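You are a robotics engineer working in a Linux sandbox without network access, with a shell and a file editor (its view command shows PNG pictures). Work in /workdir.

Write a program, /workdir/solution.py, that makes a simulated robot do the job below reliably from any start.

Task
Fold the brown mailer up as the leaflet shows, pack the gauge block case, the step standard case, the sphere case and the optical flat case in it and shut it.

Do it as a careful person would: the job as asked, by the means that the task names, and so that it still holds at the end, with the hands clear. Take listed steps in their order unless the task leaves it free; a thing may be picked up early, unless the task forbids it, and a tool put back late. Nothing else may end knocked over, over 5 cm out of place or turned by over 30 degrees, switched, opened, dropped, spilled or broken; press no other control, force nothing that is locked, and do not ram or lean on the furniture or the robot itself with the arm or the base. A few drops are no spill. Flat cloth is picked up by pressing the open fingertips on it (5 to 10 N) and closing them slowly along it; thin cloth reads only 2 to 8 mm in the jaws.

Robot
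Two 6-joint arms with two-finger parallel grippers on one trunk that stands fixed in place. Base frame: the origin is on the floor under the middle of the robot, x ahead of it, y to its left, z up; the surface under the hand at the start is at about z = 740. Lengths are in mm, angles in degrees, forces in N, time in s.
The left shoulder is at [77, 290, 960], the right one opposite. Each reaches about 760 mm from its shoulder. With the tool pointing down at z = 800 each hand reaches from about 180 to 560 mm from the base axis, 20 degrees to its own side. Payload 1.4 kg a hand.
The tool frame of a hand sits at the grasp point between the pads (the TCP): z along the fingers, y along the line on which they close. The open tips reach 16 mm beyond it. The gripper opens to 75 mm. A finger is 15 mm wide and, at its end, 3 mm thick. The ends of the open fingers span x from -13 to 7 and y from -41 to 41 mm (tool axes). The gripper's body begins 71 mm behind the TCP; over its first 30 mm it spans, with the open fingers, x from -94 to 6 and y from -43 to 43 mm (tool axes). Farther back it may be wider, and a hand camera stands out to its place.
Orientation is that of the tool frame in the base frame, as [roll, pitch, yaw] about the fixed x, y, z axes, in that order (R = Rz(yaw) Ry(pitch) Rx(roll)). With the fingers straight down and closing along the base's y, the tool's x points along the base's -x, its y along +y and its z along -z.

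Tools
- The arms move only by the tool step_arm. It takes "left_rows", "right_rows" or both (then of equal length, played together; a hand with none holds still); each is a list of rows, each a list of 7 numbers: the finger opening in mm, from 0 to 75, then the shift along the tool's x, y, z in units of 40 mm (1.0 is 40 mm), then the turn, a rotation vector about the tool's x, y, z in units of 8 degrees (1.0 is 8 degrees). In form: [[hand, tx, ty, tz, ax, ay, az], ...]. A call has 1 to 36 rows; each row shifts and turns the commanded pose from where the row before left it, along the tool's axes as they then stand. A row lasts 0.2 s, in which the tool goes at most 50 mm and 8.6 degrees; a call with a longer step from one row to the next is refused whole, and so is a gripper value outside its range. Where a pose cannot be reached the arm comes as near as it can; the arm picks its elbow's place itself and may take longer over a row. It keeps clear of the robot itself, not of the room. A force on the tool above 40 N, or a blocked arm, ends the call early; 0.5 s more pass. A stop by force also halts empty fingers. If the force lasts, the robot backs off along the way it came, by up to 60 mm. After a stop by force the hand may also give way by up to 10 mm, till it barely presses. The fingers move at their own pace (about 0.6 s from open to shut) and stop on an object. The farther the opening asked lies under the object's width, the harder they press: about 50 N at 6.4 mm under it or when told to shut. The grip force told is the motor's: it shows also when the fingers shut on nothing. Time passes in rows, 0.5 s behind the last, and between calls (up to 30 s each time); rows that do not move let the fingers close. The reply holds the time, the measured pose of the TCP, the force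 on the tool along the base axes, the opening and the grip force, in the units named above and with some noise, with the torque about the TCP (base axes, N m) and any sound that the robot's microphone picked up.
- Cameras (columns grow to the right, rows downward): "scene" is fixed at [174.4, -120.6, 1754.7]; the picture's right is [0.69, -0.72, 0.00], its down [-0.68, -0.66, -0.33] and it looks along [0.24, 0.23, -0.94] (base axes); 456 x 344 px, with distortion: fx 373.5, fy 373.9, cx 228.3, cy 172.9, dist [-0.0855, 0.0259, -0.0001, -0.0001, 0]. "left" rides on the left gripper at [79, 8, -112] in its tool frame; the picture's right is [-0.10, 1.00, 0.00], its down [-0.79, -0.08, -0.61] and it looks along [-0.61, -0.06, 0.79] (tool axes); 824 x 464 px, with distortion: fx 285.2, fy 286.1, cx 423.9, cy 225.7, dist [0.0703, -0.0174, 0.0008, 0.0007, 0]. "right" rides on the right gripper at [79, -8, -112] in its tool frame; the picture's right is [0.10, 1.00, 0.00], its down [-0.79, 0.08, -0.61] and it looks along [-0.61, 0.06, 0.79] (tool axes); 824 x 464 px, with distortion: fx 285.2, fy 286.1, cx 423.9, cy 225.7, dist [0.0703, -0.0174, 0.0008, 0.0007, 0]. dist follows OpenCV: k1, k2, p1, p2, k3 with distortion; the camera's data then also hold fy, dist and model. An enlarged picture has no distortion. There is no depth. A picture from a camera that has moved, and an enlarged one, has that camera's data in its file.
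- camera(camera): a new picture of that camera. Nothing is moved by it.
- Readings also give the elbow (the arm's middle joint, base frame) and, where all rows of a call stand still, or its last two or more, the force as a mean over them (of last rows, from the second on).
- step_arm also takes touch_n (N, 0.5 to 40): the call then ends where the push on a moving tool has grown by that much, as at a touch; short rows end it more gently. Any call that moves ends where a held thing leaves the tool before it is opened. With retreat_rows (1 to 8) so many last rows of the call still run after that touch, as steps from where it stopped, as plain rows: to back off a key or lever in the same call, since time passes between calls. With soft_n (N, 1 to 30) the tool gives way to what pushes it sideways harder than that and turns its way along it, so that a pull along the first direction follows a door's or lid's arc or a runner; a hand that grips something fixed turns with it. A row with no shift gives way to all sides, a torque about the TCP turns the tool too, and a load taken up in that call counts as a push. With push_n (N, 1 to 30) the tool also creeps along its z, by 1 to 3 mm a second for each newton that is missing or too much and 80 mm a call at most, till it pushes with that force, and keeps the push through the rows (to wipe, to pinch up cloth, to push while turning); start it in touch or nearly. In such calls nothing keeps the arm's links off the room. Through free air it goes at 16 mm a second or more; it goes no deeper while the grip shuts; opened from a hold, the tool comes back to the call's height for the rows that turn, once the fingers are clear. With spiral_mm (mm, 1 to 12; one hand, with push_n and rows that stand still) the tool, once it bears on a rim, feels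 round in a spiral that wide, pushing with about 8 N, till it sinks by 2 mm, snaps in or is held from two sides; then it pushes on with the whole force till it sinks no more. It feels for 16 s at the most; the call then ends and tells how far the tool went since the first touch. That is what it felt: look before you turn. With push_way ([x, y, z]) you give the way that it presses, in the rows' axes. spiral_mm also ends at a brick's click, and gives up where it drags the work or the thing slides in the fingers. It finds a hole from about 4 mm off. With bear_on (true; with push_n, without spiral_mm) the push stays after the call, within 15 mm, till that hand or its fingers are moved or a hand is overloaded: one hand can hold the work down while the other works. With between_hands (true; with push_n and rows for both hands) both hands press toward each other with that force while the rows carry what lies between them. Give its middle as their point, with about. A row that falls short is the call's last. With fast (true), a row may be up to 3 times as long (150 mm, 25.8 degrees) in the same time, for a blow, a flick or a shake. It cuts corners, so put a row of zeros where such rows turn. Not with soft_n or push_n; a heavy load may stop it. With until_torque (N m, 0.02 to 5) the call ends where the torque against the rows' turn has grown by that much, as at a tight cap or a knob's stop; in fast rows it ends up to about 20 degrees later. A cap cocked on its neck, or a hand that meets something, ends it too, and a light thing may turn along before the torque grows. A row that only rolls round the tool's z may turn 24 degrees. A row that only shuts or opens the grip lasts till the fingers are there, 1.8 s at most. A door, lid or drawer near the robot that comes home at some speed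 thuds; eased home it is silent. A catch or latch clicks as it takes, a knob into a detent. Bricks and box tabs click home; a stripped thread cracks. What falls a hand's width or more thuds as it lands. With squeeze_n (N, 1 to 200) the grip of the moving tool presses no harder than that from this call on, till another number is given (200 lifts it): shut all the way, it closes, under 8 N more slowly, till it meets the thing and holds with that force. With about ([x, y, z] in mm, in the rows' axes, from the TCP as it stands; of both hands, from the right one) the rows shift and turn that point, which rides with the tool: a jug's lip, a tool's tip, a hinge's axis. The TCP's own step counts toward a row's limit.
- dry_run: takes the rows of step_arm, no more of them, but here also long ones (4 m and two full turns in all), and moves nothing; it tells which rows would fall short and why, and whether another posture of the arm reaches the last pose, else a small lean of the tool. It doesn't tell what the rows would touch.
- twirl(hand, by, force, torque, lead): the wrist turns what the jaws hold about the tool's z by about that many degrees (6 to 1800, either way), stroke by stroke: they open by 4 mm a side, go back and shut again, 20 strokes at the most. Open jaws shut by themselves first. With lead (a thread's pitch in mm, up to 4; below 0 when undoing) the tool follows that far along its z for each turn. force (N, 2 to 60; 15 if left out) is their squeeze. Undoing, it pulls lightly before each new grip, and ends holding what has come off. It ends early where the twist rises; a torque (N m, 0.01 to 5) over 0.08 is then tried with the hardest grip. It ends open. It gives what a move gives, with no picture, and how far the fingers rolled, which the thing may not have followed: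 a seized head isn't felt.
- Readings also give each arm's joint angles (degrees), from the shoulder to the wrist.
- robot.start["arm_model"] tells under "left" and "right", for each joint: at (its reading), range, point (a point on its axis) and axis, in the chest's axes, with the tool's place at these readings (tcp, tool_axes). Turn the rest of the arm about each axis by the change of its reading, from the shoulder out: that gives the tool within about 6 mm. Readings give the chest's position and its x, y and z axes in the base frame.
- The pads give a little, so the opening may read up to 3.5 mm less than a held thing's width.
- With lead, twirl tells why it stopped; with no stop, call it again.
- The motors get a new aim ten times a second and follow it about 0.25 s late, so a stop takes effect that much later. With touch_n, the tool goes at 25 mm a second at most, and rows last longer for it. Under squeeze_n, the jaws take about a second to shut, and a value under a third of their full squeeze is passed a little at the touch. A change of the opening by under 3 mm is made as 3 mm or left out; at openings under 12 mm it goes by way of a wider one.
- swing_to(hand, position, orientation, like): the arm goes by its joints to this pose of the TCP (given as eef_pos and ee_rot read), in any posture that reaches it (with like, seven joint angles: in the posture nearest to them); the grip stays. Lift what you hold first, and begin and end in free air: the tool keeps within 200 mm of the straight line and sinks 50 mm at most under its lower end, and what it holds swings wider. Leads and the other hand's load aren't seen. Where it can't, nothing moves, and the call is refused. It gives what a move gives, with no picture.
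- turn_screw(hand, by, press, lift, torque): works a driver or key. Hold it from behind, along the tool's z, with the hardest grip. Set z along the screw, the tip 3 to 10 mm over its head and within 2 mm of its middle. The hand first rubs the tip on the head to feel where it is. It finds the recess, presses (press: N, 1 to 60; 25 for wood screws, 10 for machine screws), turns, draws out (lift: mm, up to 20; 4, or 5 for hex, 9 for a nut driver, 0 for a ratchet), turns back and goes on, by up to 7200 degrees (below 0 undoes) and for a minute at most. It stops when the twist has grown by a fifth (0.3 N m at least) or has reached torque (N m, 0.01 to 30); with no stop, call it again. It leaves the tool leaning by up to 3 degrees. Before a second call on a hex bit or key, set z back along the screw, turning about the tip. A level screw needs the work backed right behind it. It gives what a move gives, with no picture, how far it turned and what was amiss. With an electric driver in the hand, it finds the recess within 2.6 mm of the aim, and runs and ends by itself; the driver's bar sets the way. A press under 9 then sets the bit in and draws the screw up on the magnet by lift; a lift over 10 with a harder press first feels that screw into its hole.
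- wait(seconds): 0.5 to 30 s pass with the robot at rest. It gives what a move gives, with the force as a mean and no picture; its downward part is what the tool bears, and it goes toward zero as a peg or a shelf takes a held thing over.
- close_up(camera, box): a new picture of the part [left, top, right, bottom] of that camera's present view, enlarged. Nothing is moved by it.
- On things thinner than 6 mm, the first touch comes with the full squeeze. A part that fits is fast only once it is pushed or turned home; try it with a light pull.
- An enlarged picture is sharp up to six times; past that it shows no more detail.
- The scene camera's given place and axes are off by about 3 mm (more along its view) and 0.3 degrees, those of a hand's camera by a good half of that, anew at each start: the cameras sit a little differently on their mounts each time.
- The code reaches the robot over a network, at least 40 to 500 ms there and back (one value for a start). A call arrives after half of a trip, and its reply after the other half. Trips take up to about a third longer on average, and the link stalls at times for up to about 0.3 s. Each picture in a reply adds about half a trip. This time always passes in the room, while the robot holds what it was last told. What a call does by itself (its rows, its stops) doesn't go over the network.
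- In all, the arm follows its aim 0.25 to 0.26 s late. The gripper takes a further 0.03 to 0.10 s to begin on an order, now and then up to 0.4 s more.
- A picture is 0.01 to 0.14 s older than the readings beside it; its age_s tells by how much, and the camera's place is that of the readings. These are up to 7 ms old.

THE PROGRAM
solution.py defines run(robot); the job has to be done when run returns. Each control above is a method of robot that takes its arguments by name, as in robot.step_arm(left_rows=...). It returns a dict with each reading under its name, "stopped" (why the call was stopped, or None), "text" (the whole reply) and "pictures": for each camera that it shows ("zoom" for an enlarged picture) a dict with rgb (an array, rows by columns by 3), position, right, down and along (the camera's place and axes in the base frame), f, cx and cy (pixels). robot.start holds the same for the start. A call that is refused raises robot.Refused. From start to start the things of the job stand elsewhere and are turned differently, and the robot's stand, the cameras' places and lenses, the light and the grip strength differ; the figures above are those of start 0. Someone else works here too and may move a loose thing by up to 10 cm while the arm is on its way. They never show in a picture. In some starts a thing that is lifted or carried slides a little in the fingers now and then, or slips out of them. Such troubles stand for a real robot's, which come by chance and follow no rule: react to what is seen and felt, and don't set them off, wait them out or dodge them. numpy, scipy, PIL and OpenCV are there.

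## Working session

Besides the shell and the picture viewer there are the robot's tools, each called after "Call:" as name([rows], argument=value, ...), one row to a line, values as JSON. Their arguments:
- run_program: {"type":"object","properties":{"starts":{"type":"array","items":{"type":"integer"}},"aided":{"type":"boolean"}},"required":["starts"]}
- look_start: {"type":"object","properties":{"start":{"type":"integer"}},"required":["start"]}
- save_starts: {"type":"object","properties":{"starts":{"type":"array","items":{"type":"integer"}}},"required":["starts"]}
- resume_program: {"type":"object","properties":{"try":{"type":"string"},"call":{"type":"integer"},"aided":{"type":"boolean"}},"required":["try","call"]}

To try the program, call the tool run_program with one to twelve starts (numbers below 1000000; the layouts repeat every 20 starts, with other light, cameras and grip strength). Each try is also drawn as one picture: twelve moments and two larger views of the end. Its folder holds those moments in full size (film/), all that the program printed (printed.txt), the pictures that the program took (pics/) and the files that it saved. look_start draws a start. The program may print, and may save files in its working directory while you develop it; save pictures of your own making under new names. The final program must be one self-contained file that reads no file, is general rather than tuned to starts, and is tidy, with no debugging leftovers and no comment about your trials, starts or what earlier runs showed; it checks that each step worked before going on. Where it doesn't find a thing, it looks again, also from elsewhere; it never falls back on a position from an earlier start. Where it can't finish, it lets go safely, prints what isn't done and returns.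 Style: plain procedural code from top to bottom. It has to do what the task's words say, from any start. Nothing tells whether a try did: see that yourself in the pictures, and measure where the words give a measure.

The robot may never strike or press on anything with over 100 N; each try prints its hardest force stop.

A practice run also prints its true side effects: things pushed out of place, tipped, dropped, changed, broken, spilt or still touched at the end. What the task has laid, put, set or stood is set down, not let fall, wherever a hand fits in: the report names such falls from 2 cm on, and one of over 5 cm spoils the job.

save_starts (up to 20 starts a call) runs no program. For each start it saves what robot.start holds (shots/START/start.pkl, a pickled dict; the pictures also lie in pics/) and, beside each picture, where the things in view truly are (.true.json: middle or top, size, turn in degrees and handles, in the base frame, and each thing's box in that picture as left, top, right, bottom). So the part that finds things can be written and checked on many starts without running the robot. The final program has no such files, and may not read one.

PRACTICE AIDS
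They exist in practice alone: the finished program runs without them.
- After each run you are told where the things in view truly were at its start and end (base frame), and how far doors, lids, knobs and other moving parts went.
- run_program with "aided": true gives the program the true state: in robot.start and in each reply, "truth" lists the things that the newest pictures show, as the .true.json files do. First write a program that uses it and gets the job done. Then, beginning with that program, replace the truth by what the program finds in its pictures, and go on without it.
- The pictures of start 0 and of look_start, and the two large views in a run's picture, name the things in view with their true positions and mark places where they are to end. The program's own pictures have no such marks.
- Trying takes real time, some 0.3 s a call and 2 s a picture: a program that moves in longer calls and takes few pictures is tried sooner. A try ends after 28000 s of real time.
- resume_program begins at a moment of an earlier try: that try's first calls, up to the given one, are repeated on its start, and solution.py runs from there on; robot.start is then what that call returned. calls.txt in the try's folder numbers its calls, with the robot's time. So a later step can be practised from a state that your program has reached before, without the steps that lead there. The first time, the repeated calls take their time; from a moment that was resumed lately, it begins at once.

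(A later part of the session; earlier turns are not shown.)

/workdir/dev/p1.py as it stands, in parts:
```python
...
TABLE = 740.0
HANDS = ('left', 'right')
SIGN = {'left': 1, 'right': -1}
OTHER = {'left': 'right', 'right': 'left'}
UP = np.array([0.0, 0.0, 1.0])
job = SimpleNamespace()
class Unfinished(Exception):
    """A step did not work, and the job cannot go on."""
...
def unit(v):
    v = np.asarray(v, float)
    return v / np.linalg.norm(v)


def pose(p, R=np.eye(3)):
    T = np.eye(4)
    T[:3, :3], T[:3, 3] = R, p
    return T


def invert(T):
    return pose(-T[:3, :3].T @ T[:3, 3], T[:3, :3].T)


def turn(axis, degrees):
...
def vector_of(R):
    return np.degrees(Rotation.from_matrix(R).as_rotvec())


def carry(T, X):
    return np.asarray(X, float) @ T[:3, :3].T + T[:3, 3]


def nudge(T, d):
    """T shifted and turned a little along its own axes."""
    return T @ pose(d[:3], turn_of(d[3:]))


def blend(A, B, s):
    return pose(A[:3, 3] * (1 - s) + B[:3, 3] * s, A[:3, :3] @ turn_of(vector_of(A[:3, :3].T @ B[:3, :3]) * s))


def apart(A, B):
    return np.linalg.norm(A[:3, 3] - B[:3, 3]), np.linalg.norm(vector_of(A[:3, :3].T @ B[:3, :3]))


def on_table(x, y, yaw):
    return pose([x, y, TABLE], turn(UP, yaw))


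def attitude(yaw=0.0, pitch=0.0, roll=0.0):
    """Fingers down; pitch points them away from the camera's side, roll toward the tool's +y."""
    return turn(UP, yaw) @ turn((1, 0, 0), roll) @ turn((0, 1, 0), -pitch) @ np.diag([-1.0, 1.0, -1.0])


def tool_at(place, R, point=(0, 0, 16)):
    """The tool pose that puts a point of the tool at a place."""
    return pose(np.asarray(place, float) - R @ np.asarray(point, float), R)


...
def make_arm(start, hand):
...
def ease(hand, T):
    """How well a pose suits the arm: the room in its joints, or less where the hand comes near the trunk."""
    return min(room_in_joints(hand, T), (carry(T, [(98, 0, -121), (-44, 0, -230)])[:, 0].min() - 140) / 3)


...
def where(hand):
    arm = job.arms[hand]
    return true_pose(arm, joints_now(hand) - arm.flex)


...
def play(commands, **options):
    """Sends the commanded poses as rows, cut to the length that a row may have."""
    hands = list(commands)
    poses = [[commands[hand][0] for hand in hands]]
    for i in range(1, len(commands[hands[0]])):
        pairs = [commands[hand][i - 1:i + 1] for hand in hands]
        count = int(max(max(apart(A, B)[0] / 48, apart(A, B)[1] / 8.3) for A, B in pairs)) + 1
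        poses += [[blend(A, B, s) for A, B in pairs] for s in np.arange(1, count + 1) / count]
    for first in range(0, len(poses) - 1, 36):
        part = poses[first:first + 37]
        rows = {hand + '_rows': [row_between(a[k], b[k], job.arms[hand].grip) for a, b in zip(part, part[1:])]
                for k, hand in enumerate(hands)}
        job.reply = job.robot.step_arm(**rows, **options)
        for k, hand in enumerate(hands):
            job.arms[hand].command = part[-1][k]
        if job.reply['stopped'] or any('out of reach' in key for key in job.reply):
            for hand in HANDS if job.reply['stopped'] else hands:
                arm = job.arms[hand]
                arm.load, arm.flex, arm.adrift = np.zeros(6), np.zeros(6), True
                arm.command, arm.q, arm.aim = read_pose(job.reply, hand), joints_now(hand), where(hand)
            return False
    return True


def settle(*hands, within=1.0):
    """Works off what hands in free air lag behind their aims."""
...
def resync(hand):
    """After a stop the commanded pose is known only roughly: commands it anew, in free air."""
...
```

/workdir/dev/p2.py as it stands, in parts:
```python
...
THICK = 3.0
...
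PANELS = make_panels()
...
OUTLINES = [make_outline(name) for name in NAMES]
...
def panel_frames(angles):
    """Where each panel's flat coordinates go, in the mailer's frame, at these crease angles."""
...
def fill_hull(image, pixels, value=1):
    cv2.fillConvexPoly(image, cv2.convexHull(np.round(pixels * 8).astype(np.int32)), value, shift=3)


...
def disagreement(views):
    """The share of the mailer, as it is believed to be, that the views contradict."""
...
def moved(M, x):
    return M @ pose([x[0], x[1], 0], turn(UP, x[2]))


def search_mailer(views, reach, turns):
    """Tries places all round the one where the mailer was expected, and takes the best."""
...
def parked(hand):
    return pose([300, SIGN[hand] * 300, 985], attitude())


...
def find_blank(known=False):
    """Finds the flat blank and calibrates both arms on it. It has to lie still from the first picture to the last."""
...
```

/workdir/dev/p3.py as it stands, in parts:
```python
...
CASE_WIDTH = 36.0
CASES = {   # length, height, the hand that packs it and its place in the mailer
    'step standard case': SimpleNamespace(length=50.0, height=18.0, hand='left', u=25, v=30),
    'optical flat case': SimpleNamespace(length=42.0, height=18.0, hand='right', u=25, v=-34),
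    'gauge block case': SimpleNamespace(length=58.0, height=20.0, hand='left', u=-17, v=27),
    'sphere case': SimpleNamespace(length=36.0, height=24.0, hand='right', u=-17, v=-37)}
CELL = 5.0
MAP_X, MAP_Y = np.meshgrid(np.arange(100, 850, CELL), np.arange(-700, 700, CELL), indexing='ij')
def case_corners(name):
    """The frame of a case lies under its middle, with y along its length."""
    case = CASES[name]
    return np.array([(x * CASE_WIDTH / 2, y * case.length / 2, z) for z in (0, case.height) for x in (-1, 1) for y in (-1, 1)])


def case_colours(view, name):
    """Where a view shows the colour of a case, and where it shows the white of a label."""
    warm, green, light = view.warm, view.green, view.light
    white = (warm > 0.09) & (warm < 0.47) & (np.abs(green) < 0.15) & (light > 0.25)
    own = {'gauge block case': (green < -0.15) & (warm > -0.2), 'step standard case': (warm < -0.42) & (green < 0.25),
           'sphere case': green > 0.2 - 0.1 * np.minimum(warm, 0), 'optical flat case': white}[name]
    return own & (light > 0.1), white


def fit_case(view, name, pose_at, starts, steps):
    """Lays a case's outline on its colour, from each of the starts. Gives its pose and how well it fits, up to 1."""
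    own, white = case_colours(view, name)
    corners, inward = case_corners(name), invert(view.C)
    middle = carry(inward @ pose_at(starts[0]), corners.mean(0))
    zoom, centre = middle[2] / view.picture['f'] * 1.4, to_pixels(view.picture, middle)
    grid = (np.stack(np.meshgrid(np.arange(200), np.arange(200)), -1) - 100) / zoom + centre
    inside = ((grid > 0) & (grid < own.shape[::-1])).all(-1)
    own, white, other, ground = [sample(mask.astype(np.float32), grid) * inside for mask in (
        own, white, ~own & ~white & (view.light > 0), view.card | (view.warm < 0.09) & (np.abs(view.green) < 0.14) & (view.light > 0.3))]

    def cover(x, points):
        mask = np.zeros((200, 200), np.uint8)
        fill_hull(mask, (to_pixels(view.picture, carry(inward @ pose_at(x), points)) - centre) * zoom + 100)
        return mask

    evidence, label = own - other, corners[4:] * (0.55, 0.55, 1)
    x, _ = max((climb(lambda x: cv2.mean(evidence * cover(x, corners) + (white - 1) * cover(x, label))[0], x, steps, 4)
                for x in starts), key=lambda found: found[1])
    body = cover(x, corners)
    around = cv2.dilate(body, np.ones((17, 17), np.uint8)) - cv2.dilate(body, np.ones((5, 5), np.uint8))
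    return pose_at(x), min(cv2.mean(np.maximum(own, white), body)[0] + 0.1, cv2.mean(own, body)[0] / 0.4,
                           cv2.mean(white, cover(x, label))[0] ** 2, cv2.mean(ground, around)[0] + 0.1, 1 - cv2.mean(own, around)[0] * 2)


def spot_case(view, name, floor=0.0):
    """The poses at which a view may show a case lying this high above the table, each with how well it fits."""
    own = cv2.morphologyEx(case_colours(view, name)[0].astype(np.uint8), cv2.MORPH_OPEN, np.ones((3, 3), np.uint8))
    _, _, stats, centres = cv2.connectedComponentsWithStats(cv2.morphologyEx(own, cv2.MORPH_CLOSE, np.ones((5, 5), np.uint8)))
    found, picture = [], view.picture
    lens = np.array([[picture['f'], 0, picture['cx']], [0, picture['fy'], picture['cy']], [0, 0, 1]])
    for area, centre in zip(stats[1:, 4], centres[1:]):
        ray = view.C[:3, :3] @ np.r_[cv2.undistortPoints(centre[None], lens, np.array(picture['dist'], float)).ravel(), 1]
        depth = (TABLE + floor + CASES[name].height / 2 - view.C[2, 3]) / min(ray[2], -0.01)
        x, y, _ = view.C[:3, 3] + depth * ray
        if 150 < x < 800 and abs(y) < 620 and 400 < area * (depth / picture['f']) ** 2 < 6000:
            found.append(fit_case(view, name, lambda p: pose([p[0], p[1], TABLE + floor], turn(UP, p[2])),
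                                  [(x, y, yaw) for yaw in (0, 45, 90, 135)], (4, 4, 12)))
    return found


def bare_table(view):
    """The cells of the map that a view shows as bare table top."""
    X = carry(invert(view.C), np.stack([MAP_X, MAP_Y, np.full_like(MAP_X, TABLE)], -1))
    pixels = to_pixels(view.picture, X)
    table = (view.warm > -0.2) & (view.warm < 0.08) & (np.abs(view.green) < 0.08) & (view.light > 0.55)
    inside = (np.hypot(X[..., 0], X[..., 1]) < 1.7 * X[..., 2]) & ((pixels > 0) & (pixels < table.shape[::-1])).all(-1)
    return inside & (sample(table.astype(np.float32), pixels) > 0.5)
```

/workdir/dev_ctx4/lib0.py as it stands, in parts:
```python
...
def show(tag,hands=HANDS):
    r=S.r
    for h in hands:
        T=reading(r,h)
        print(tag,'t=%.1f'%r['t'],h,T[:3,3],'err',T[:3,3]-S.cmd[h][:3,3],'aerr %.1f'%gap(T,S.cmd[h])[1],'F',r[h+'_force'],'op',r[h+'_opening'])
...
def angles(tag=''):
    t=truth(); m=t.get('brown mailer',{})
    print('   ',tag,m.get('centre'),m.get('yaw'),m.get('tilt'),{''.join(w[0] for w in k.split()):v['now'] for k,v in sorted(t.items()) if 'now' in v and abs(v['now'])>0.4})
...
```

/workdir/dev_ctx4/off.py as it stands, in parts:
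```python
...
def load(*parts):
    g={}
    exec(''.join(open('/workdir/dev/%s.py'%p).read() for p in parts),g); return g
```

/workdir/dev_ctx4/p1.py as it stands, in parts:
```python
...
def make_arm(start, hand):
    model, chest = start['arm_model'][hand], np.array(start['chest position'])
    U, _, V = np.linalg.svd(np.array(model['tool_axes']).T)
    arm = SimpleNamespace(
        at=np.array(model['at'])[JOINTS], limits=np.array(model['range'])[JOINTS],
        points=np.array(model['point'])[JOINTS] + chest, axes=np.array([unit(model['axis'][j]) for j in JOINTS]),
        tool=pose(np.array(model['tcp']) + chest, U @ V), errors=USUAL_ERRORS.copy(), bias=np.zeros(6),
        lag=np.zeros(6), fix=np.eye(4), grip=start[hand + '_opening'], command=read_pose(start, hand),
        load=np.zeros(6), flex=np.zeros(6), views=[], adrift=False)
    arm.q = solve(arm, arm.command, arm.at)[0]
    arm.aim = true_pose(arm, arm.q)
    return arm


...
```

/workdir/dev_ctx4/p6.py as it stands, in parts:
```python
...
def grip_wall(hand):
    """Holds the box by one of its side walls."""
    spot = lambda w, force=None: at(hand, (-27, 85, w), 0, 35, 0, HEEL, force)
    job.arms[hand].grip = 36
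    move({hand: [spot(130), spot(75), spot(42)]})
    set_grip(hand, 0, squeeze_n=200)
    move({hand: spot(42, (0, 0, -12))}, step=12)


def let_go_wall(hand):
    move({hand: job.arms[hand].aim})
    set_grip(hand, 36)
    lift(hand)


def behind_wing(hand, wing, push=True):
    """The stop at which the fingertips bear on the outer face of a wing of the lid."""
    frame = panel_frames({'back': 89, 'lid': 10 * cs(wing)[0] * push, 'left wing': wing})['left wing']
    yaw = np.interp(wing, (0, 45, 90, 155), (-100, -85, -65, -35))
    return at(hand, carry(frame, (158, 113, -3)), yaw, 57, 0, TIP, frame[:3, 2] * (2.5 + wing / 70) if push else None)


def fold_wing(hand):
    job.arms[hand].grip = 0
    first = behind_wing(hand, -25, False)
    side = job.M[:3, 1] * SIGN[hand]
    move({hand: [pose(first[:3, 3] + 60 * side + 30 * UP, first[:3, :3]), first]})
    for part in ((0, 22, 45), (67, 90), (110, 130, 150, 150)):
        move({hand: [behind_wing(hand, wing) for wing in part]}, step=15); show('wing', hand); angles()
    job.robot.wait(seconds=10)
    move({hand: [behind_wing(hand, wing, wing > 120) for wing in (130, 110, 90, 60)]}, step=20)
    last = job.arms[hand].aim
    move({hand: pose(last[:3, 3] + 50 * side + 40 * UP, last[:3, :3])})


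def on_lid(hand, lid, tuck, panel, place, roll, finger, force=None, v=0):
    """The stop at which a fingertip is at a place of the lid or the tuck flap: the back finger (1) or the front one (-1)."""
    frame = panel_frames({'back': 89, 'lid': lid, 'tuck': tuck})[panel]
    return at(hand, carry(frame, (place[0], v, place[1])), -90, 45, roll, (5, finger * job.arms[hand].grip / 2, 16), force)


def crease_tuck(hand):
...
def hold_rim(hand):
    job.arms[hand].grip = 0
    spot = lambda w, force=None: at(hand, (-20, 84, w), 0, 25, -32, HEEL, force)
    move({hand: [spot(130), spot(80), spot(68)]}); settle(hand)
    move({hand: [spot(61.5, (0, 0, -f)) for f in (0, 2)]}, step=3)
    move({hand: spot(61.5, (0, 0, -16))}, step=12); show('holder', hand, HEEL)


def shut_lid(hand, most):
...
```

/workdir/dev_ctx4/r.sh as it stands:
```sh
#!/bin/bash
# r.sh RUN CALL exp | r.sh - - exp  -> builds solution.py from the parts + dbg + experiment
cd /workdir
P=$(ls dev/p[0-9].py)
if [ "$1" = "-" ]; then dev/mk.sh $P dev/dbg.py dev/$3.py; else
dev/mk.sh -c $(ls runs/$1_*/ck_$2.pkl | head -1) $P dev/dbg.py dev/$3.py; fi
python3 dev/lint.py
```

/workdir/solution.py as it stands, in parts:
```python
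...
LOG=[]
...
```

```bash
cd /workdir; python3 - <<'E'
s=open('dev/p3.py').read()
a=s.index('CASES = {'); b=s.index('CELL =')
s=s[:a]+'''CASES = {   # in the order of packing: the size, the hand that packs it, its place in the mailer and the tool's pitch there
    'step standard case': SimpleNamespace(length=50.0, height=18.0, hand='left', u=25, v=29, pitch=40),
    'sphere case': SimpleNamespace(length=36.0, height=24.0, hand='right', u=25, v=-34, pitch=40),
    'gauge block case': SimpleNamespace(length=58.0, height=20.0, hand='left', u=-17, v=28, pitch=20),
    'optical flat case': SimpleNamespace(length=42.0, height=18.0, hand='right', u=-17, v=-37, pitch=20)}
'''+s[b:]
s=s.replace("(warm < -0.42)","(warm < -0.38)")
s=s.replace("""    return pose_at(x), min(cv2.mean(np.maximum(own, white), body)[0] + 0.1, cv2.mean(own, body)[0] / 0.4,
                           cv2.mean(white, cover(x, label))[0] ** 2, cv2.mean(ground, around)[0] + 0.1, 1 - cv2.mean(own, around)[0] * 2)
""","""    filled = cv2.morphologyEx(np.maximum(own, white), cv2.MORPH_CLOSE, np.ones((7, 7), np.uint8))
    return pose_at(x), min(cv2.mean(filled, body)[0], cv2.mean(own, body)[0] / 0.4, cv2.mean(white, cover(x, label))[0] ** 2,
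                           cv2.mean(ground, around)[0] + 0.3, 1 - cv2.mean(own, around)[0])
""")
s=s.replace("if 150 < x < 800 and abs(y) < 620 and 400 <","if 150 < x < 800 and abs(y) < 600 and unit(ray)[2] < -0.5 and 400 <")
s=s.replace("def spot_case(view, name, floor=0.0):","def spot_case(view, name):").replace("a case lying this high above the table, each","a case, each").replace("TABLE + floor + CASES","TABLE + CASES").replace("lambda p: pose([p[0], p[1], TABLE + floor], turn(UP, p[2])),\n                                  [","lambda p: on_table(*p), [")
open('dev/p3.py','w').write(s)
E
cat > dev/p4.py <<'E'


# ---------------------------------------------------------------- working on the mailer

TIP, HEEL = (0, 0, 16), (5, 0, 16)
BACK_WALL_PLACE, FRONT_WALL_PLACE, BOX_PLACE = on_table(340, -17, 0), on_table(428, -35, 0), on_table(390, 0, 0)


def cs(degrees):
    return np.cos(np.radians(degrees)), np.sin(np.radians(degrees))


def angle_of(crease):
    return job.angles.get(crease, 0.0)


def at(hand, place, yaw=0, pitch=0, roll=0, point=TIP, force=None):
    """A stop in the mailer's frame. It is told as for the left hand, and mirrored for the right one."""
    s = SIGN[hand]
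    mirror = np.array([1.0, s, 1.0])
    T = job.M @ tool_at(place * mirror, attitude(s * yaw, pitch, s * roll), point * mirror)
    return T if force is None else (T, job.M[:3, :3] @ (force * mirror), point * mirror)


def shifted(T, by):
    return pose(T[:3, 3] + by, T[:3, :3])


def ready(hand):
    return at(hand, (-40, 200, 130), -70, 20)


def lookout(hand):
    return tool_at([job.M[0, 3] - 30, job.M[1, 3] + SIGN[hand] * 215, TABLE + 205], attitude(-15 * SIGN[hand], 5))


def lift(*hands, by=100):
    """Takes the load off the hands and raises them."""
    aims = {hand: job.arms[hand].aim for hand in hands}
    move({hand: [T, shifted(T, by * UP)] for hand, T in aims.items()})


def survey(*loose, hands=HANDS):
    """Looks at the mailer from the sides, and fits its pose and its creases. The loose ones were just worked on."""
    for hand in hands:
        job.arms[hand].grip = 0
    for attempt in range(3):
        move({hand: [shifted(lookout(hand), (40 * attempt, 0, 0))] * 2 for hand in hands}, step=40)
        for hand in hands:
            resync(hand)
        views, expected = [look(hand) for hand in hands], (job.M, job.angles)
        fit_mailer(views, loose)
        if disagreement(views) > 0.06:
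            job.M, job.angles = expected
            search_mailer(views, 120, 40)
            fit_mailer(views, loose if attempt == 0 else tuple(dict.fromkeys([*loose, *job.angles])))
        if disagreement(views) < 0.06 + 0.02 * attempt:
            return
        job.M, job.angles = expected
    raise Unfinished('the mailer was lost from sight, or is out of shape')


def hold(hand, u, v, yaw=-80, pitch=25, roll=0, force=20, brace=0):
    """Pins the card to the table with the fingertips."""
    move({hand: [at(hand, (u, v, w), yaw, pitch, roll, HEEL) for w in (100, 30, 14)]})
    settle(hand, within=2)
    move({hand: [at(hand, (u, v, 3), yaw, pitch, roll, HEEL, (0, 0, -f)) for f in (0, 2)]}, step=3)
    move({hand: at(hand, (u, v, 3), yaw, pitch, roll, HEEL, (0, -brace, -force))}, step=12)


def hold_floor(hand, force, brace=0):
    job.arms[hand].grip = 0
    hold(hand, -14, 33, 0, 27, -15, force, brace)


def drag(goal):
    """Slides the mailer toward a pose on the table, with two fingertips on one of its side flaps."""
    seats = [(hand, v, yaw) for hand in HANDS for v, yaw in ((180, -90), (178, -60), (172, -30))]
    shift = goal @ invert(job.M)
    hand, v, yaw = max(seats, key=lambda s: min(ease(s[0], D @ at(s[0], (0, s[1], 3), s[2], 22)) for D in (np.eye(4), shift)))
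    job.arms[hand].grip = 70
    hold(hand, 0, v, yaw, 22, force=10)
    aim = job.arms[hand].aim
    pull = 3 * unit((shift @ aim - aim)[:3, 3] + 1e-6)
    seat = invert(job.M) @ aim
    move({hand: [(blend(job.M, goal, s) @ seat, pull * (s < 1) - 10 * UP, HEEL) for s in (0, 0.3, 0.6, 0.9, 1, 1)]}, step=15)
    job.M = blend(job.M, goal, 0.85)
    lift(hand)


def bring_to(goal):
    """Slides the mailer to where the arms can work on it."""
    for _ in range(6):
        far, turned = apart(job.M, goal)
        if far < 12 and turned < 4:
            return
        drag(blend(job.M, goal, min(1.2, 1 + 10 / max(far, 1))))
        survey()
    if apart(job.M, goal)[0] > 25:
        raise Unfinished('the mailer does not slide')


def pry(hand, u, edge, crease, angles, pitch=0):
    """Pushes the outer pad against the card's edge and lifts it by friction, round a crease that runs along u."""
    def spot(v, w, force=None):
        return at(hand, (u, v, w), 0, pitch * (1 + min(w, 40) / 50), -10, (pitch / 5, 37.5, 16), force)

    job.arms[hand].grip = 75
    move({hand: [spot(edge + 12, 120), spot(edge + 8, 45), spot(edge + 8, 45)]})
    if not glance(hand):
        return False
    move({hand: [spot(edge + 6, 25), spot(edge + 6, 10)]})
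    settle(hand)
    move({hand: [spot(edge + 6, 0), spot(edge + 6, 0, (0, 0, -4))]}, step=3)
    way = [spot(edge, 0, (0, -f, -4)) for f in (2, 4, 6, 8, 8, 8)]
    for c, s in map(cs, angles):
        way.append(spot(crease + (edge - crease) * c, (edge - crease) * s, (0, -5 * c - s, c - 5 * s)))
    move({hand: way})
    job.robot.wait(seconds=5)
    return True


# ---------------------------------------------------------------- the front and the back wall

def on_ear(wall, angle, ear, slant, camera, press=None):
    """The stop at which the left fingers lie in the plane of a wall's left ear, slanted toward the wall's crease.
    The camera is on the crease's side (1) or on the far side (-1)."""
    out, (c, s) = PANELS[wall][2][0], cs(slant)
    x, z = camera * np.array([-out * c, s, 0]), np.array([-out * s, -c, 0])
    radius = 35 if slant * camera > 0 else 25
    frame = job.M @ panel_frames({wall: angle, f'left {wall} ear': ear})[f'left {wall} ear']
    T = frame @ tool_at((out * (54 + radius), 110, THICK / 2), np.c_[x, np.cross(z, x), z])
    return T if press is None else (T, -press * UP, carry(invert(T) @ job.M, (out * 50, 80, 0)))


def beside(T, v, w):
    return shifted(T, job.M[:3, :3] @ (0, v, w))


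def grip_ear(T, dip):
    """Scoops an ear up with the lower finger and takes it by its faces. Tells whether the ear is in the jaws."""
    job.arms['left'].grip = 36
    move({'left': [blend(beside(T, 50, 70), ready('left'), 0.25), beside(T, 45, 8 - dip)]})
    settle('left')
    move({'left': [beside(T, 38, -dip), beside(T, 6, -dip), beside(T, 0, 1), beside(T, 0, 1)]}, step=10)
    set_grip('left', 0, squeeze_n=200)
    return job.reply['left_opening'] > 1.2


def let_go_ear():
    T = job.arms['left'].aim
    move({'left': T})
    set_grip('left', 30)
    move({'left': [beside(T, 40, 8), blend(beside(T, 60, 70), ready('left'), 0.25), ready('left')]})


def start_wall(wall):
    """Pries the left ear of a flat wall up, and lifts the wall by it so far that it stays off the table."""
    out, ear = PANELS[wall][2][0], f'left {wall} ear'
    low, swung = ((0, 1), 54) if wall == 'back' else ((30, -1), 62)
    job.arms['right'].grip = 0
    hold('right', out * 77, 70)
    if angle_of(ear) < 14:
        if not pry('left', out * 77, 134, 85, (5, 10, 15, 22, 30, 40, 50, 55)):
            lift(*HANDS)
            return
        move({'left': at('left', (out * 77, 150, 60), 0, 0, -10, (0, 37.5, 16))})
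    gripped = grip_ear(on_ear(wall, 0, 52, *low), 3)
    lift('right')
    move({'right': ready('right')}, step=40)
    if gripped:
        move({'left': [on_ear(wall, angle, 52, *low, 5) for angle in (0, 10, 20, 30, 40, 50, swung, swung)]})
        job.robot.wait(seconds=10)
        move({'left': [on_ear(wall, angle, 42, *low, 3) for angle in (45, 35, 30)]})
        job.angles.update({wall: 28, ear: 30})
    let_go_ear()


def swing_wall(wall):
    """Takes a wall by its left ear and folds it far over, so that it springs back to upright."""
    ear, rest = f'left {wall} ear', angle_of(wall)
    bent = 35 if rest < 45 else angle_of(ear)

    def swing(*angles):
        move({'left': [on_ear(wall, angle, np.interp(angle, (rest, 90, 150), (bent, 0, -14)), 28, 1,
                              np.interp(angle, (21, 150), (5, 8))) for angle in angles]})

    move({hand: ready(hand) for hand in HANDS}, step=40)
    if grip_ear(on_ear(wall, rest, bent, 28, 1), 0):
        swing(rest, *[angle for angle in (45, 70) if angle > rest], 90, 110, 130, 143, 143)
        job.robot.wait(seconds=10)
        swing(130, 110, 100, 92)
        job.angles.update({wall: 76, ear: 0})
    let_go_ear()


def raise_wall(wall, place):
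    for _ in range(6):
        if angle_of(wall) > 66:
            return
        bring_to(place)
        (start_wall if angle_of(wall) < 14 else swing_wall)(wall)
        survey(wall, f'left {wall} ear')
    raise Unfinished(f'the {wall} wall does not stand')


# ---------------------------------------------------------------- the ears

def behind_ear(hand, wall, ear, push=True):
    """The stop at which the fingertips bear on the outer face of an ear."""
    out = PANELS[wall][2][0]
    frame = panel_frames({wall: 82, f'left {wall} ear': ear})[f'left {wall} ear']
    radius, height, pitch, roll = [np.interp(ear, (0, 45, 90, 160), values) for values in
                                   ((40, 38, 35, 34), (31, 26, 18, 14), (56, 56, 50, 45), (-20, 5, 12, 22))]
    force = frame[:3, 2] * (0.4 + ear / 200) if push else None
    return at(hand, carry(frame, (out * (54 + height), 85 + radius, -3.5)), -90, pitch, out * roll, TIP, force)


def fold_ear(hand, wall):
    job.arms[hand].grip = 0
    first, side = behind_ear(hand, wall, -18, False), job.M[:3, 1] * SIGN[hand]
    move({hand: [blend(shifted(first, 50 * side + 70 * UP), ready(hand), 0.25), shifted(first, 30 * side + 8 * UP), first]})
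    move({hand: [behind_ear(hand, wall, ear) for ear in (0, 22, 45, 67, 90, 110, 130, 155, 155)]}, step=15)
    job.robot.wait(seconds=10)
    move({hand: [behind_ear(hand, wall, ear, ear > 120) for ear in (150, 130, 110, 90, 70)]}, step=20)
    move({hand: shifted(job.arms[hand].aim, 50 * side + 70 * UP)})
    job.angles[f'{hand} {wall} ear'] = 88


def nudge_front(hand):
    """Pushes the front wall upright from outside."""
    def spot(u, w, force=None):
        return at(hand, (u, 55, w), -35, 35, 0, TIP, force)

    job.arms[hand].grip = 0
    move({hand: [spot(-95, 110), spot(-90, 38)]})
    move({hand: [spot(-70, 38, (0.5, 0, 0)), spot(-61, 38, (1.5, 0, 0)), spot(-61, 38, (1.5, 0, 0))]}, step=10)
    move({hand: [spot(-90, 38), spot(-95, 110)]})


def nudge_back(hand):
    """Pulls the back wall upright by the lid's far end."""
    def spot(u, v, w=183):
        return at(hand, (u, v, w), -90, 55)

    lean = 54 + 185 / np.tan(np.radians(angle_of('back')))
    job.arms[hand].grip = 75
    move({hand: [spot(lean - 20, 170, 200), spot(lean, 110), spot(lean, 50)]})
    move({hand: [spot(-15, 50), spot(-15, 50)]}, step=20)
    move({hand: [spot(62, 50), spot(62, 110), spot(30, 170, 200)]})


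def fold_ears():
    for hand in HANDS:
        bring_to(BOX_PLACE)
        hold_floor(OTHER[hand], 14)
        move({hand: ready(hand)}, step=40)
        for wall in ('front', 'back'):
            fold_ear(hand, wall)
        if hand == 'right':
            move({hand: ready(hand)}, step=40)
            nudge_back(hand)
            move({hand: ready(hand)}, step=40)
            nudge_front(hand)
        lift(OTHER[hand])
        survey('front', 'back')


# ---------------------------------------------------------------- the side walls

def by_side(hand, v, w, roll, inward=0, down=0, finger=1, u=-18):
    """The stop at which the outer fingertip (1), the inner one (-1) or the point between them works on a side flap."""
    return at(hand, (u, v, w), 0, 26, roll, (4, finger * job.arms[hand].grip / 2, 16), (0, -inward, -down))


def round_side(hand, angle, radius, roll, along=0, finger=0):
    c, s = cs(angle)
    return by_side(hand, 88.2 + radius * c, 1.5 + radius * s, roll, along * s, -along * c, finger, -22)


def crease_side(hand):
    """Pries a side flap up, pinches it at its root and creases the outer wall and the wall's top."""
    arm = job.arms[hand]
    if not pry(hand, -8, 208, 150, (5, 10, 15, 22, 30, 45, 60, 75, 90), 15):
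        return False
    move({hand: [by_side(hand, *s, u=-12) for s in ((185, 75, -10), (218, 60, -20), (215, 12, -25))]}, step=20)
    arm.grip = 44
    move({hand: [by_side(hand, 222, 10, -50, u=-22), by_side(hand, 188, 12, -50, u=-22), round_side(hand, 20, 100, -45, 1, 1),
                 round_side(hand, 45, 100, -35, 1, 1)]}, step=15)
    move({hand: round_side(hand, 45, 55, -35)}, step=15)
    arm.grip = 0
    move({hand: [round_side(hand, 45, 55, -35, 1.5)] * 6}, step=8, squeeze_n=25)
    pinched = 1.2 < job.reply[hand + '_opening'] < 6
    if pinched:
        move({hand: [round_side(hand, 60, 55, -20, 1.7), round_side(hand, 80, 55, -2, 1.7)]}, step=8)
        job.robot.wait(seconds=5)
        move({hand: [round_side(hand, *s) for s in ((60, 56, 0, 0), (40, 57, 3, -1), (20, 58, 8, -2))]}, step=8)
        move({hand: [by_side(hand, *s, 0, 3, 0, -22) for s in ((146, 5, 12), (145.5, 4, 20), (145.5, 4, 20))]}, step=8, squeeze_n=200)
        job.robot.wait(seconds=10)
    arm.grip = 25
    move({hand: [by_side(hand, *s, finger=0) for s in ((145.5, 6, 15), (140, 40, 5), (135, 115, 0))[0 if pinched else 2:]]}, step=15)
    return pinched


def roll_side(hand):
    """Stands the outer wall up and rolls the flap over the ears into the box."""
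    arm = job.arms[hand]
    arm.grip = 55
    move({hand: [by_side(hand, *s, -1) for s in ((175, 110, -30, 0, 0), (160, 76, -40, 0, 0), (120, 76, -40, 1, 0),
                                                 (90, 78, -40, 1.5, 0.5))]}, step=15)
    for v, w, roll, arm.grip, inward, down in ((116, 40, -40, 50, 2, 0.5), (100, 46, -40, 42, 2.5, 1), (89.7, 46, -40, 35, 2.5, 1),
                                               (89.7, 37, -36, 31, 2.5, 3), (89.7, 28, -20, 28, 2.5, 5), (89.7, 16, 0, 25, 2.5, 5)):
        move({hand: by_side(hand, v, w, roll, inward, down)}, step=8)


def lock_side(hand):
    """Pinches a rolled wall flat and presses its tabs into their slots. Tells whether they clicked."""
    def pinch(down, squeeze):
        move({hand: [by_side(hand, 84.8, 15, 0, 0, down, 0)] * 5}, step=8, squeeze_n=squeeze)

    job.heard = ''
    for squeeze, down in ((9, 18), (11, 22), (14, 26)):
        job.arms[hand].grip = 0
        pinch(0, 200)
        pinch(-7, 200)
        pinch(0, 200)
        pinch(0, squeeze)
        pinch(down, squeeze)
        pinch(0, squeeze)
        if 'click' in job.heard:
            break
    set_grip(hand, 30, squeeze_n=200)
    lift(hand)
    return 'click' in job.heard


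def fold_side(hand):
    hold_floor(OTHER[hand], 20, 3.5)
    if not crease_side(hand):
        raise Unfinished(f'the {hand} side flap was not caught')
    roll_side(hand)
    locked = lock_side(hand)
    lift(OTHER[hand])
    if not locked:
        raise Unfinished(f'the {hand} side wall did not lock')
    job.angles.update({hand + ' outer': 90, hand + ' top': 85, hand + ' inner': 95, 'front': 88, 'back': 88})
    survey('back')
E
cat > dev/p5.py <<'E'


# ---------------------------------------------------------------- handling the cases

def view_table():
    """Looks the table over from both sides: maps its bare parts and finds the cases that show."""
    views = []
    for hand in HANDS:
        job.arms[hand].grip = 0
    for x, y, pitch in ((290, 240, -3), (400, 330, 10)):
        move({hand: [pose([x, SIGN[hand] * y, 985], attitude(0, pitch))] * 2 for hand in HANDS}, step=40)
        views += [look(hand) for hand in HANDS]
    job.bare = cv2.morphologyEx(np.any([bare_table(view) for view in views], 0).astype(np.uint8), cv2.MORPH_OPEN, np.ones((3, 3)))
    for name in CASES:
        found = [(T, fit) for view in views for T, fit in spot_case(view, name) if fit > 0.68]
        if found:
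            job.cases[name] = max(found, key=lambda a: sum(fit for T, fit in found if apart(T, a[0])[0] < 15) + a[1])[0]
        else:
            job.cases.pop(name, None)


def find_case(name):
    """Looks for a case all over the table, if need be from other places."""
    view_table()
    for x, y, yaw in ((330, 400, -40), (460, 220, 0), (330, 120, 30), (260, 330, -90)):
        for hand in HANDS:
            if name not in job.cases:
                move({hand: [pose([x, SIGN[hand] * y, 990], attitude(SIGN[hand] * yaw, 10))] * 2}, step=40)
                T, fit = max(spot_case(look(hand), name), key=lambda a: a[1], default=(None, 0))
                move({hand: parked(hand)}, step=40)
                if fit > 0.68:
                    job.cases[name] = T
    if name not in job.cases:
        raise Unfinished(f'the {name} was not found')


def grip_on_case(yaw, pitch):
    """The tool's pose in a case's frame."""
    return turn_about_up(yaw) @ tool_at((2 - pitch / 5, 0, 6), attitude(0, pitch), HEEL)


def turn_about_up(yaw):
    return pose((0, 0, 0), turn(UP, yaw))


def drawn_back(T, by):
    return T @ pose((0, 0, -by))


def width_across(name, yaw):
    return CASE_WIDTH if yaw % 180 else CASES[name].length


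def finger_room(name, yaw):
    """How far the open fingertips stay from the other cases."""
    spread = min(width_across(name, yaw) + 18, 75) / 2 + 5
    tips = carry(job.cases[name] @ turn_about_up(yaw), [(x, y, 0) for x in (-20, 0, 15) for y in (-spread, spread)])
    gaps = [np.linalg.norm(np.maximum(np.abs(carry(invert(T), tips)[:, :2]) - case_corners(other)[-1, :2], 0), axis=1).min()
            for other, T in job.cases.items() if other != name]
    return min(gaps, default=100)


def choose_grip(name, hands, yaws, pitches, goal):
    """The hand, yaw and pitch that suit best to take a case and to put it at the goal, and how well they suit."""
    def suit(hand, yaw, pitch):
        grip = grip_on_case(yaw, pitch)
        T = job.cases[name] @ grip
        return min(ease(hand, T), ease(hand, drawn_back(T, 95)), 3 * finger_room(name, yaw) - 6, 30,
                   max(ease(hand, goal @ turn_about_up(half) @ grip) for half in (0, 180))) - pitch / 10

    best = max(((hand, yaw, pitch) for hand in hands for yaw in yaws for pitch in pitches), key=lambda c: suit(*c))
    return best, suit(*best)


def pick_case(name, hand, yaw, pitch):
    """Takes a case after a last look at it. Gives the tool's pose in the case's frame, or None if it was not there."""
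    arm, width, grip = job.arms[hand], width_across(name, yaw), grip_on_case(yaw, pitch)
    arm.grip = 75
    near = drawn_back(job.cases[name] @ grip, 95)
    move({hand: [shifted(near, 50 * UP), near, near]}, step=40)
    start = job.cases[name]
    T, fit = fit_case(look(hand), name, lambda x: moved(start, x), [(0, 0, 0), (0, 0, 25), (0, 0, -25)], (4, 4, 8))
    if fit > 0.65 and apart(T, start)[0] < 25 and apart(T, start)[1] < 40:
        job.cases[name] = T
        arm.grip = min(width + 18, 75)
        move({hand: [drawn_back(T @ grip, 45), drawn_back(T @ grip, 25)]})
        settle(hand)
        move({hand: [T @ grip] * 2}, step=6)
        settle(hand, within=2)
        set_grip(hand, 0, squeeze_n=35)
        if width - 5 < job.reply[hand + '_opening'] < width + 3:
            return invert(T) @ where(hand)
        set_grip(hand, arm.grip + min(width + 18, 75), squeeze_n=200)
    move({hand: shifted(near, 50 * UP)})
    return None


def holds_case(hand):
    return job.reply[hand + '_opening'] > CASE_WIDTH - 6


def put_case(name, hand, grip, goal, height):
    """Carries a case at a height to the goal and sets it down. Tells whether it stayed in the fingers all the way."""
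    arm, width = job.arms[hand], job.reply[hand + '_opening']
    there = goal @ grip
    for stop in (shifted(arm.aim, height * UP), *[shifted(there, height * UP)] * 2):
        if not (move({hand: stop}, step=20) and holds_case(hand)):
            set_grip(hand, 75, squeeze_n=200)
            lift(hand, by=max(0, TABLE + 150 - arm.aim[2, 3]))
            return False
    view, now = look(hand), where(hand)
    T, fit = fit_case(view, name, lambda x: nudge(now, np.array([x[0], 0, x[1], 0, x[2], 0])) @ invert(grip), [(0, 0, 0)], (3, 3, 4))
    if fit > 0.5:
        there = goal @ invert(T) @ now
    move({hand: shifted(there, min(height, 70) * UP)})
    settle(hand)
    move({hand: shifted(there, 10 * UP)}, step=10)
    settle(hand, within=1.5)
    move({hand: [there, (there, -3 * UP, TIP), (there, -3 * UP, TIP)]}, step=4)
    held = holds_case(hand)
    move({hand: (there, -1.5 * UP, TIP)})
    set_grip(hand, min(width + 9, 75), squeeze_n=200)
    move({hand: [shifted(there, 30 * UP)]}, step=10)
    move({hand: [shifted(there, 110 * UP)]})
    job.cases[name] = goal
    return held


# ---------------------------------------------------------------- making room

def cells_within(points):
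    mask = np.zeros(MAP_X.shape, np.uint8)
    fill_hull(mask, (np.asarray(points)[:, 1::-1] - (MAP_Y[0, 0], MAP_X[0, 0])) / CELL)
    return mask


def work_area():
    """The cells that the mailer passes over, and those that the hands come low over while they fold it."""
    area = cells_within(carry(BOX_PLACE, [(u, v, 0) for u in (-200, 155) for v in (-345, 345)]))
    for s in np.linspace(0, 1.1, 8):
        for outline in OUTLINES:
            area |= cells_within(carry(blend(job.M, BACK_WALL_PLACE, s), np.c_[outline, np.zeros(len(outline))]))
    return cv2.dilate(area, np.ones((5, 5), np.uint8))


def waiting_place(name, hand, area):
    """A bare place outside the area, from which a hand can take a case as packing needs it."""
    free = job.bare | cv2.dilate(cells_within(carry(job.cases[name], case_corners(name))), np.ones((5, 5), np.uint8))
    for other, T in job.cases.items():
        if other != name:
            free &= 1 - cv2.dilate(cells_within(carry(T, case_corners(other))), np.ones((3, 3), np.uint8))
    size = np.array([CASE_WIDTH, CASES[name].length]) / 2
    fits = [cv2.erode(mask, np.ones(2 * np.ceil((size + margin) / CELL).astype(int) + 1, np.uint8), borderValue=0)
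            for mask, margin in ((free, (8, 18)), (1 - area, (0, 0)))]
    cells = np.argwhere(fits[0] & fits[1])
    places = np.c_[MAP_X[tuple(cells.T)], MAP_Y[tuple(cells.T)]]
    for x, y in places[np.argsort(np.linalg.norm(places - (480, SIGN[hand] * 290), axis=1))][:400:3]:
        if min(ease(hand, on_table(x, y, 0) @ grip_on_case(0, pitch)) for pitch in (25, CASES[name].pitch)) > 8:
            return on_table(x, y, 0)
    raise Unfinished(f'there is no room for the {name} to wait')


def set_aside(name, area):
    for _ in range(5):
        if name not in job.cases:
            find_case(name)
        hand = CASES[name].hand
        goal = waiting_place(name, hand, area)
        (_, yaw, pitch), _ = choose_grip(name, [hand], (0, 90, 180, 270), (10, 25, 35), goal)
        grip = pick_case(name, hand, yaw, pitch)
        if grip is not None:
            goal = max((goal @ turn_about_up(half) for half in (0, 180)), key=lambda T: ease(hand, T @ grip))
            if put_case(name, hand, grip, goal, 40):
                return
        find_case(name)
    raise Unfinished(f'the {name} could not be moved aside')


def make_room():
    """Moves the cases out of the way of the folding."""
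    view_table()
    area = work_area()
    for name in CASES:
        set_aside(name, area)
    survey()


# ---------------------------------------------------------------- packing

def seat_of(name):
    return job.M @ pose((CASES[name].u, CASES[name].v, THICK))


def pack_case(name):
    case = CASES[name]
    for _ in range(5):
        yaws = (0, 90, 180, 270) if case.length == CASE_WIDTH else (0, 180)
        (hand, yaw, pitch), _ = choose_grip(name, [case.hand], yaws, [case.pitch], seat_of(name))
        grip = pick_case(name, hand, yaw, pitch)
        if grip is not None and put_case(name, hand, grip, seat_of(name) @ turn_about_up(-yaw), 85):
            survey()
            return
        find_case(name)
    raise Unfinished(f'the {name} could not be packed')
E
python3 - <<'E'
s=open('/workdir/dev/p6.py').read()
import re
s=re.sub(r"; show\([^\n]*","",s); s=s.replace("; angles()","")
s=s.replace("""    spot = lambda w, force=None: at(hand, (-27, 85, w), 0, 35, 0, HEEL, force)
""","""    def spot(w, force=None):
        return at(hand, (-27, 85, w), 0, 35, 0, HEEL, force)

""")
a=s.index('def fold_wing'); b=s.index('def on_lid')
s=s[:a]+'''def fold_wing(hand, most):
    arm, side = job.arms[hand], job.M[:3, 1] * SIGN[hand]
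    arm.grip, first = 0, behind_wing(hand, -25, False)
    move({hand: [ready(hand), shifted(first, 60 * side + 30 * UP), first]})
    move({hand: [behind_wing(hand, wing) for wing in (0, 22, 45, 67, 90, 110, 125, most - 12, most - 12)]}, step=15)
    bias = arm.bias
    settle(hand, within=1.5)
    move({hand: [behind_wing(hand, most)] * 2}, step=6)
    job.robot.wait(seconds=10)
    arm.bias = bias
    move({hand: [behind_wing(hand, wing, wing > 120) for wing in (130, 110, 90, 60)]}, step=20)
    move({hand: shifted(arm.aim, 50 * side + 40 * UP)})
    job.angles[hand + ' wing'] = 0.58 * most + 3


'''+s[b:]
s=s.replace("(2.5 + wing / 70)","(1.8 + wing / 150)")
s=s.replace("(0, 0, -16))}, step=12)","(0, 0, -16))}, step=12)").replace("spot(68)]}); settle(hand)","spot(68)]})\n    settle(hand)")
s=s.replace("    settle(hand)\n    job.robot.wait(seconds=3)","    settle(hand)\n    job.robot.wait(seconds=3)")
s+='''

def fold_lid_flaps():
    for hand in HANDS:
        grip_wall(OTHER[hand])
        fold_wing(hand, 150)
        if hand == 'right':
            move({hand: ready(hand)}, step=40)
            crease_tuck(hand)
            job.angles['tuck'] = 45
        let_go_wall(OTHER[hand])
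        survey(hand + ' wing', 'lid', 'tuck')


def shut_mailer():
    hold_rim('right')
    move({'left': ready('left')}, step=40)
    shut_lid('left', 125)
    lift(*HANDS)
    job.angles.update(lid=90, tuck=88)
    survey('lid')
    if angle_of('lid') < 85:
        raise Unfinished('the lid is not shut')
'''
open('/workdir/dev/p6.py','w').write(s)
p=open('/workdir/dev/p1.py').read()
p=p.replace("        for k, hand in enumerate(hands):\n            job.arms[hand].command","        job.heard += job.reply.get('heard', '')\n        for k, hand in enumerate(hands):\n            job.arms[hand].command")
open('/workdir/dev/p1.py','w').write(p)
E
cat > dev/p7.py <<'E'


# ---------------------------------------------------------------- the job

def begin(robot):
    job.robot, job.reply = robot, robot.start
    job.arms = {hand: make_arm(robot.start, hand) for hand in HANDS}
    job.angles, job.tints, job.cases, job.heard = {}, {}, {}, ''


STEPS = [
    ('finding the mailer', find_blank),
    ('making room', make_room),
    ('bringing the mailer into reach', lambda: (bring_to(BACK_WALL_PLACE), find_blank(known=True))),
    ('the back wall', lambda: raise_wall('back', BACK_WALL_PLACE)),
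    ('the front wall', lambda: raise_wall('front', FRONT_WALL_PLACE)),
    ('the ears', fold_ears),
    ('the right side wall', lambda: fold_side('right')),
    ('the left side wall', lambda: fold_side('left')),
    *[('packing the ' + name, lambda name=name: pack_case(name)) for name in CASES],
    ('the wings and the tuck flap', fold_lid_flaps),
    ('shutting the lid', shut_mailer)]
E
cat > dev/dbg.py <<'E'


# ================= development helpers
import pickle, base64, time, zlib, sys, traceback
np.set_printoptions(precision=1, suppress=True, linewidth=200)
SHORT={'front wall':'front','back wall':'back','outer wall':'outer','inner wall':'inner','wall top':'top','lid wing':'wing','tuck flap':'tuck','lid flap':'tuck'}
LOGF=[]; LOG=[]; AIMS=[]
def log(*a):
    if not LOGF: LOGF.append(open('log.txt','w'))
    print(*a,file=LOGF[0]); LOGF[0].flush()
def truth():
    out={}
    for t in job.reply.get('truth',[]):
        n=t['name'].replace('brown mailer ','')
        for a,b in SHORT.items(): n=n.replace(a,b)
        out[n]=t
    return out
def abbr(k): return k if ' ' not in k else k[0].upper()+''.join(w[:2] if i<len(k.split())-2 else w[:3] for i,w in enumerate(k.split()[1:]))
SEEN={}
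def changes():
    out=[]
    for k,v in sorted(truth().items()):
        if 'now' in v: val=np.array([v['now']]); txt='%s=%.0f'%(abbr(k),v['now'])
        elif 'centre' in v and (k=='brown mailer' or k.endswith('case')):
            val=np.r_[v['centre'],v['yaw'],v.get('tilt',0)]; txt='%s(%d,%d,%d,%d%s)'%('M' if k[0]=='b' else k[:2],*v['centre'][:2],v['centre'][2]-740,(v['yaw']+270)%360-180,' t%d'%v['tilt'] if v.get('tilt') else '')
        else: continue
        if np.abs(val-SEEN.get(k,0*val)).max()>1.4: SEEN[k]=val; out.append(txt)
    return ' '.join(out)
def save():
    pickle.dump((job.robot.count,{k:v for k,v in vars(job).items() if k not in ('robot','reply')}),open('ck_%d.pkl'%job.robot.count,'wb'))
def caller():
    f=sys._getframe(2)
    while f.f_code.co_name in ('go','swing','pinch','<lambda>'): f=f.f_back
    return f.f_code.co_name
def fmt(v): return '('+','.join('%.0f'%x for x in v)+')'
def status(hand):
    arm=job.arms[hand]; pt=arm.load[3:] if arm.load[3:].any() else TIP; M=getattr(job,'M',np.eye(4))
    T=invert(M)@where(hand); A=invert(M)@arm.aim
    return '%s%s e%s F%s o%.1f'%(hand[0],fmt(carry(T,pt)),fmt(carry(T,pt)-carry(A,pt)),fmt(-M[:3,:3].T@job.reply[hand+'_force']),job.reply[hand+'_opening'])
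_move=move
def move(ways,*a,**k):
    r=_move(ways,*a,**k); c=caller()
    if c not in ('settle','calibrate'): log('#%d'%job.robot.count,c,*[status(h) for h in ways],changes())
    return r
_set_grip=set_grip
def set_grip(hand,*a,**k):
    r=_set_grip(hand,*a,**k); log('#%d'%job.robot.count,caller(),'grip',hand[0],job.reply[hand+'_opening'],changes()); return r
_command_for=command_for
def command_for(arm,T,load):
    AIMS.append((job.robot.count,getattr(job,'tag',''),arm is job.arms['left'],T,arm.grip)); return _command_for(arm,T,load)
_look=look
def look(camera):
    v=_look(camera)
    LOG.append(dict(count=job.robot.count,camera=camera,position=list(v.picture['position']),C=v.C,truth=truth(),tag=caller(),M=getattr(job,'M',None),angles=dict(job.angles),opening=job.reply.get(camera+'_opening'),tints=dict(job.tints),cases=dict(job.cases)))
    return v
def xyz(M): return '(%.1f,%.1f,%.1f)'%(M[0,3],M[1,3],vector_of(M[:3,:3])[2])
_fit_mailer=fit_mailer
def fit_mailer(views,loose):
    t0=time.time(); _fit_mailer(views,loose); t=truth(); m=t.get('brown mailer')
    log('#%d'%job.robot.count,'FIT',xyz(job.M),'true'+fmt((*m['centre'][:2],m['yaw']+90)) if m else '','dis %.3f'%disagreement(views),
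        *['%s=%.0f~%.0f%s'%(abbr(k),a,job.doubt[k],'[%.0f]'%t[k]['now'] if k in t else '') for k,a in job.angles.items()],'%.1fs'%(time.time()-t0))
_survey=survey
def survey(*a,**k):
    _survey(*a,**k); save()
_glance=glance
def glance(hand):
    M=job.M; r=_glance(hand); log('#%d'%job.robot.count,'GLANCE',xyz(invert(M)@job.M),r); return r
_fit_errors=fit_errors
def fit_errors(arm):
    r=_fit_errors(arm)
    if len(r)>1: log('CALIB',r,'e',arm.errors[:18],'seat',arm.seat[:2,3])
    return r
_fit_case=fit_case
def fit_case(view,name,*a):
    T,q=_fit_case(view,name,*a); t=truth().get(name)
    if caller()!='spot_case': log('#%d'%job.robot.count,'CASE',name[:6],caller(),T[:3,3],'%.0f tilt %.0f q %.2f'%(vector_of(T[:3,:3])[2],np.degrees(np.arccos(min(1,T[2,2]))),q),t and (t['centre'],t['yaw']+90,t['tilt']))
    return T,q
class Counting:
    def __init__(s,robot,count=0): s.robot=robot; s.start=robot.start; s.Refused=robot.Refused; s.count=count
    def __getattr__(s,name):
        f=getattr(s.robot,name)
        def g(**k):
            s.count+=1; r=f(**k)
            if 'truth' in r and hasattr(job,'reply'): job.reply['truth']=r['truth']
            if r.get('stopped') and 'as was asked' not in r['stopped']: print(' STOPPED',s.count,r['stopped'][:110]); log('STOPPED',s.count,r['stopped'][:200])
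            for key in r if not r.get('stopped') else ():
                if not ('joints allow' in key or 'times; it has' in key or 'mean force' in key or key in ('taken','stops so far','t','stopped','text','pictures','truth','chest position','chest axes') or key.split('_')[-1] in ('pos','rot','force','torque','opening','joint angles','elbow')): log('NOTE',s.count,key,':',str(r[key])[:200])
            return r
        return g
def restore(robot):
    count,state=pickle.loads(zlib.decompress(base64.b64decode(globals()['STATE'])))
    vars(job).update(state); job.robot=Counting(robot,count); job.reply=robot.start
def steps(first=0,last=99):
    done=[]
    try:
        for k,(name,step) in list(enumerate(STEPS))[first:last+1]:
            job.tag=name; log('=====',k,name,'call',job.robot.count); done.append('%d@%d'%(k,job.robot.count)); step(); save()
        print('DONE',*done)
    except Unfinished as e: print('FAILED',job.robot.count,e,*done)
    except Exception: print('CRASH',job.robot.count,traceback.format_exc()[-700:],*done)
    pickle.dump(LOG,open('views.pkl','wb')); pickle.dump(AIMS,open('aims.pkl','wb'))
E
cat > dev/all.py <<'E'
def run(robot):
    begin(Counting(robot)); steps()
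E
dev/r.sh - - all; python3 dev/t_cases.py 2>&1 | sed 's/([^)]*)//g' | cut -c1-150
```

```text
built 1577 lines
1 step s 0:0.71 2:0.77 | 2:0.67 |
1 sphere 0:0.01 1:0.83 | 1:0.85 |
1 gauge  0:0.77 | 0:0.78 2:0.58 |
1 optica 1:FALSE 0.50@414,-572 2:0.85 2:FALSE 0.50@668,47 3:FALSE 0.63@432,-569 3:0.91 | 0:FALSE 0.55@191,156 1:0.01 |
4.7s
7 step s 0:0.15 2:0.77 | 0:0.78 2:0.74 |
7 sphere 0:0.85 1:0.85 2:0.87 3:0.83 | 1:0.81 3:0.83 |
7 gauge  0:0.81 | 0:0.81 |
7 optica 0:FALSE 0.50@283,270 1:0.95 1:FALSE 0.68@366,-574 1:FALSE 0.68@620,87 3:FALSE 0.77@617,81 | 3:0.89 |
6.1s
14 step s 0:0.74 2:0.16 | 0:FALSE 0.53@282,257 0:0.81 2:0.76 |
14 sphere 0:0.84 1:0.78 2:0.85 3:0.82 | 3:0.03 |
14 gauge  0:0.61 2:0.80 | 0:0.78 2:0.01 |
14 optica 0:0.82 1:0.91 1:FALSE 0.71@515,-518 2:FALSE 0.46@487,347 3:0.92 3:FALSE 0.61@511,-521 | 1:0.81 3:0.83 |
7.1s
19 step s 2:0.76 | 0:0.75 2:0.72 |
19 sphere 1:0.86 | 1:0.86 |
19 gauge  0:0.81 | 0:0.80 |
19 optica 0:FALSE 0.48@352,300 1:FALSE 0.68@467,-569 1:FALSE 0.53@587,-486 3:FALSE 0.71@463,-569 3:0.16 | 1:FALSE 0.57@234,-594 |
5.3s
```

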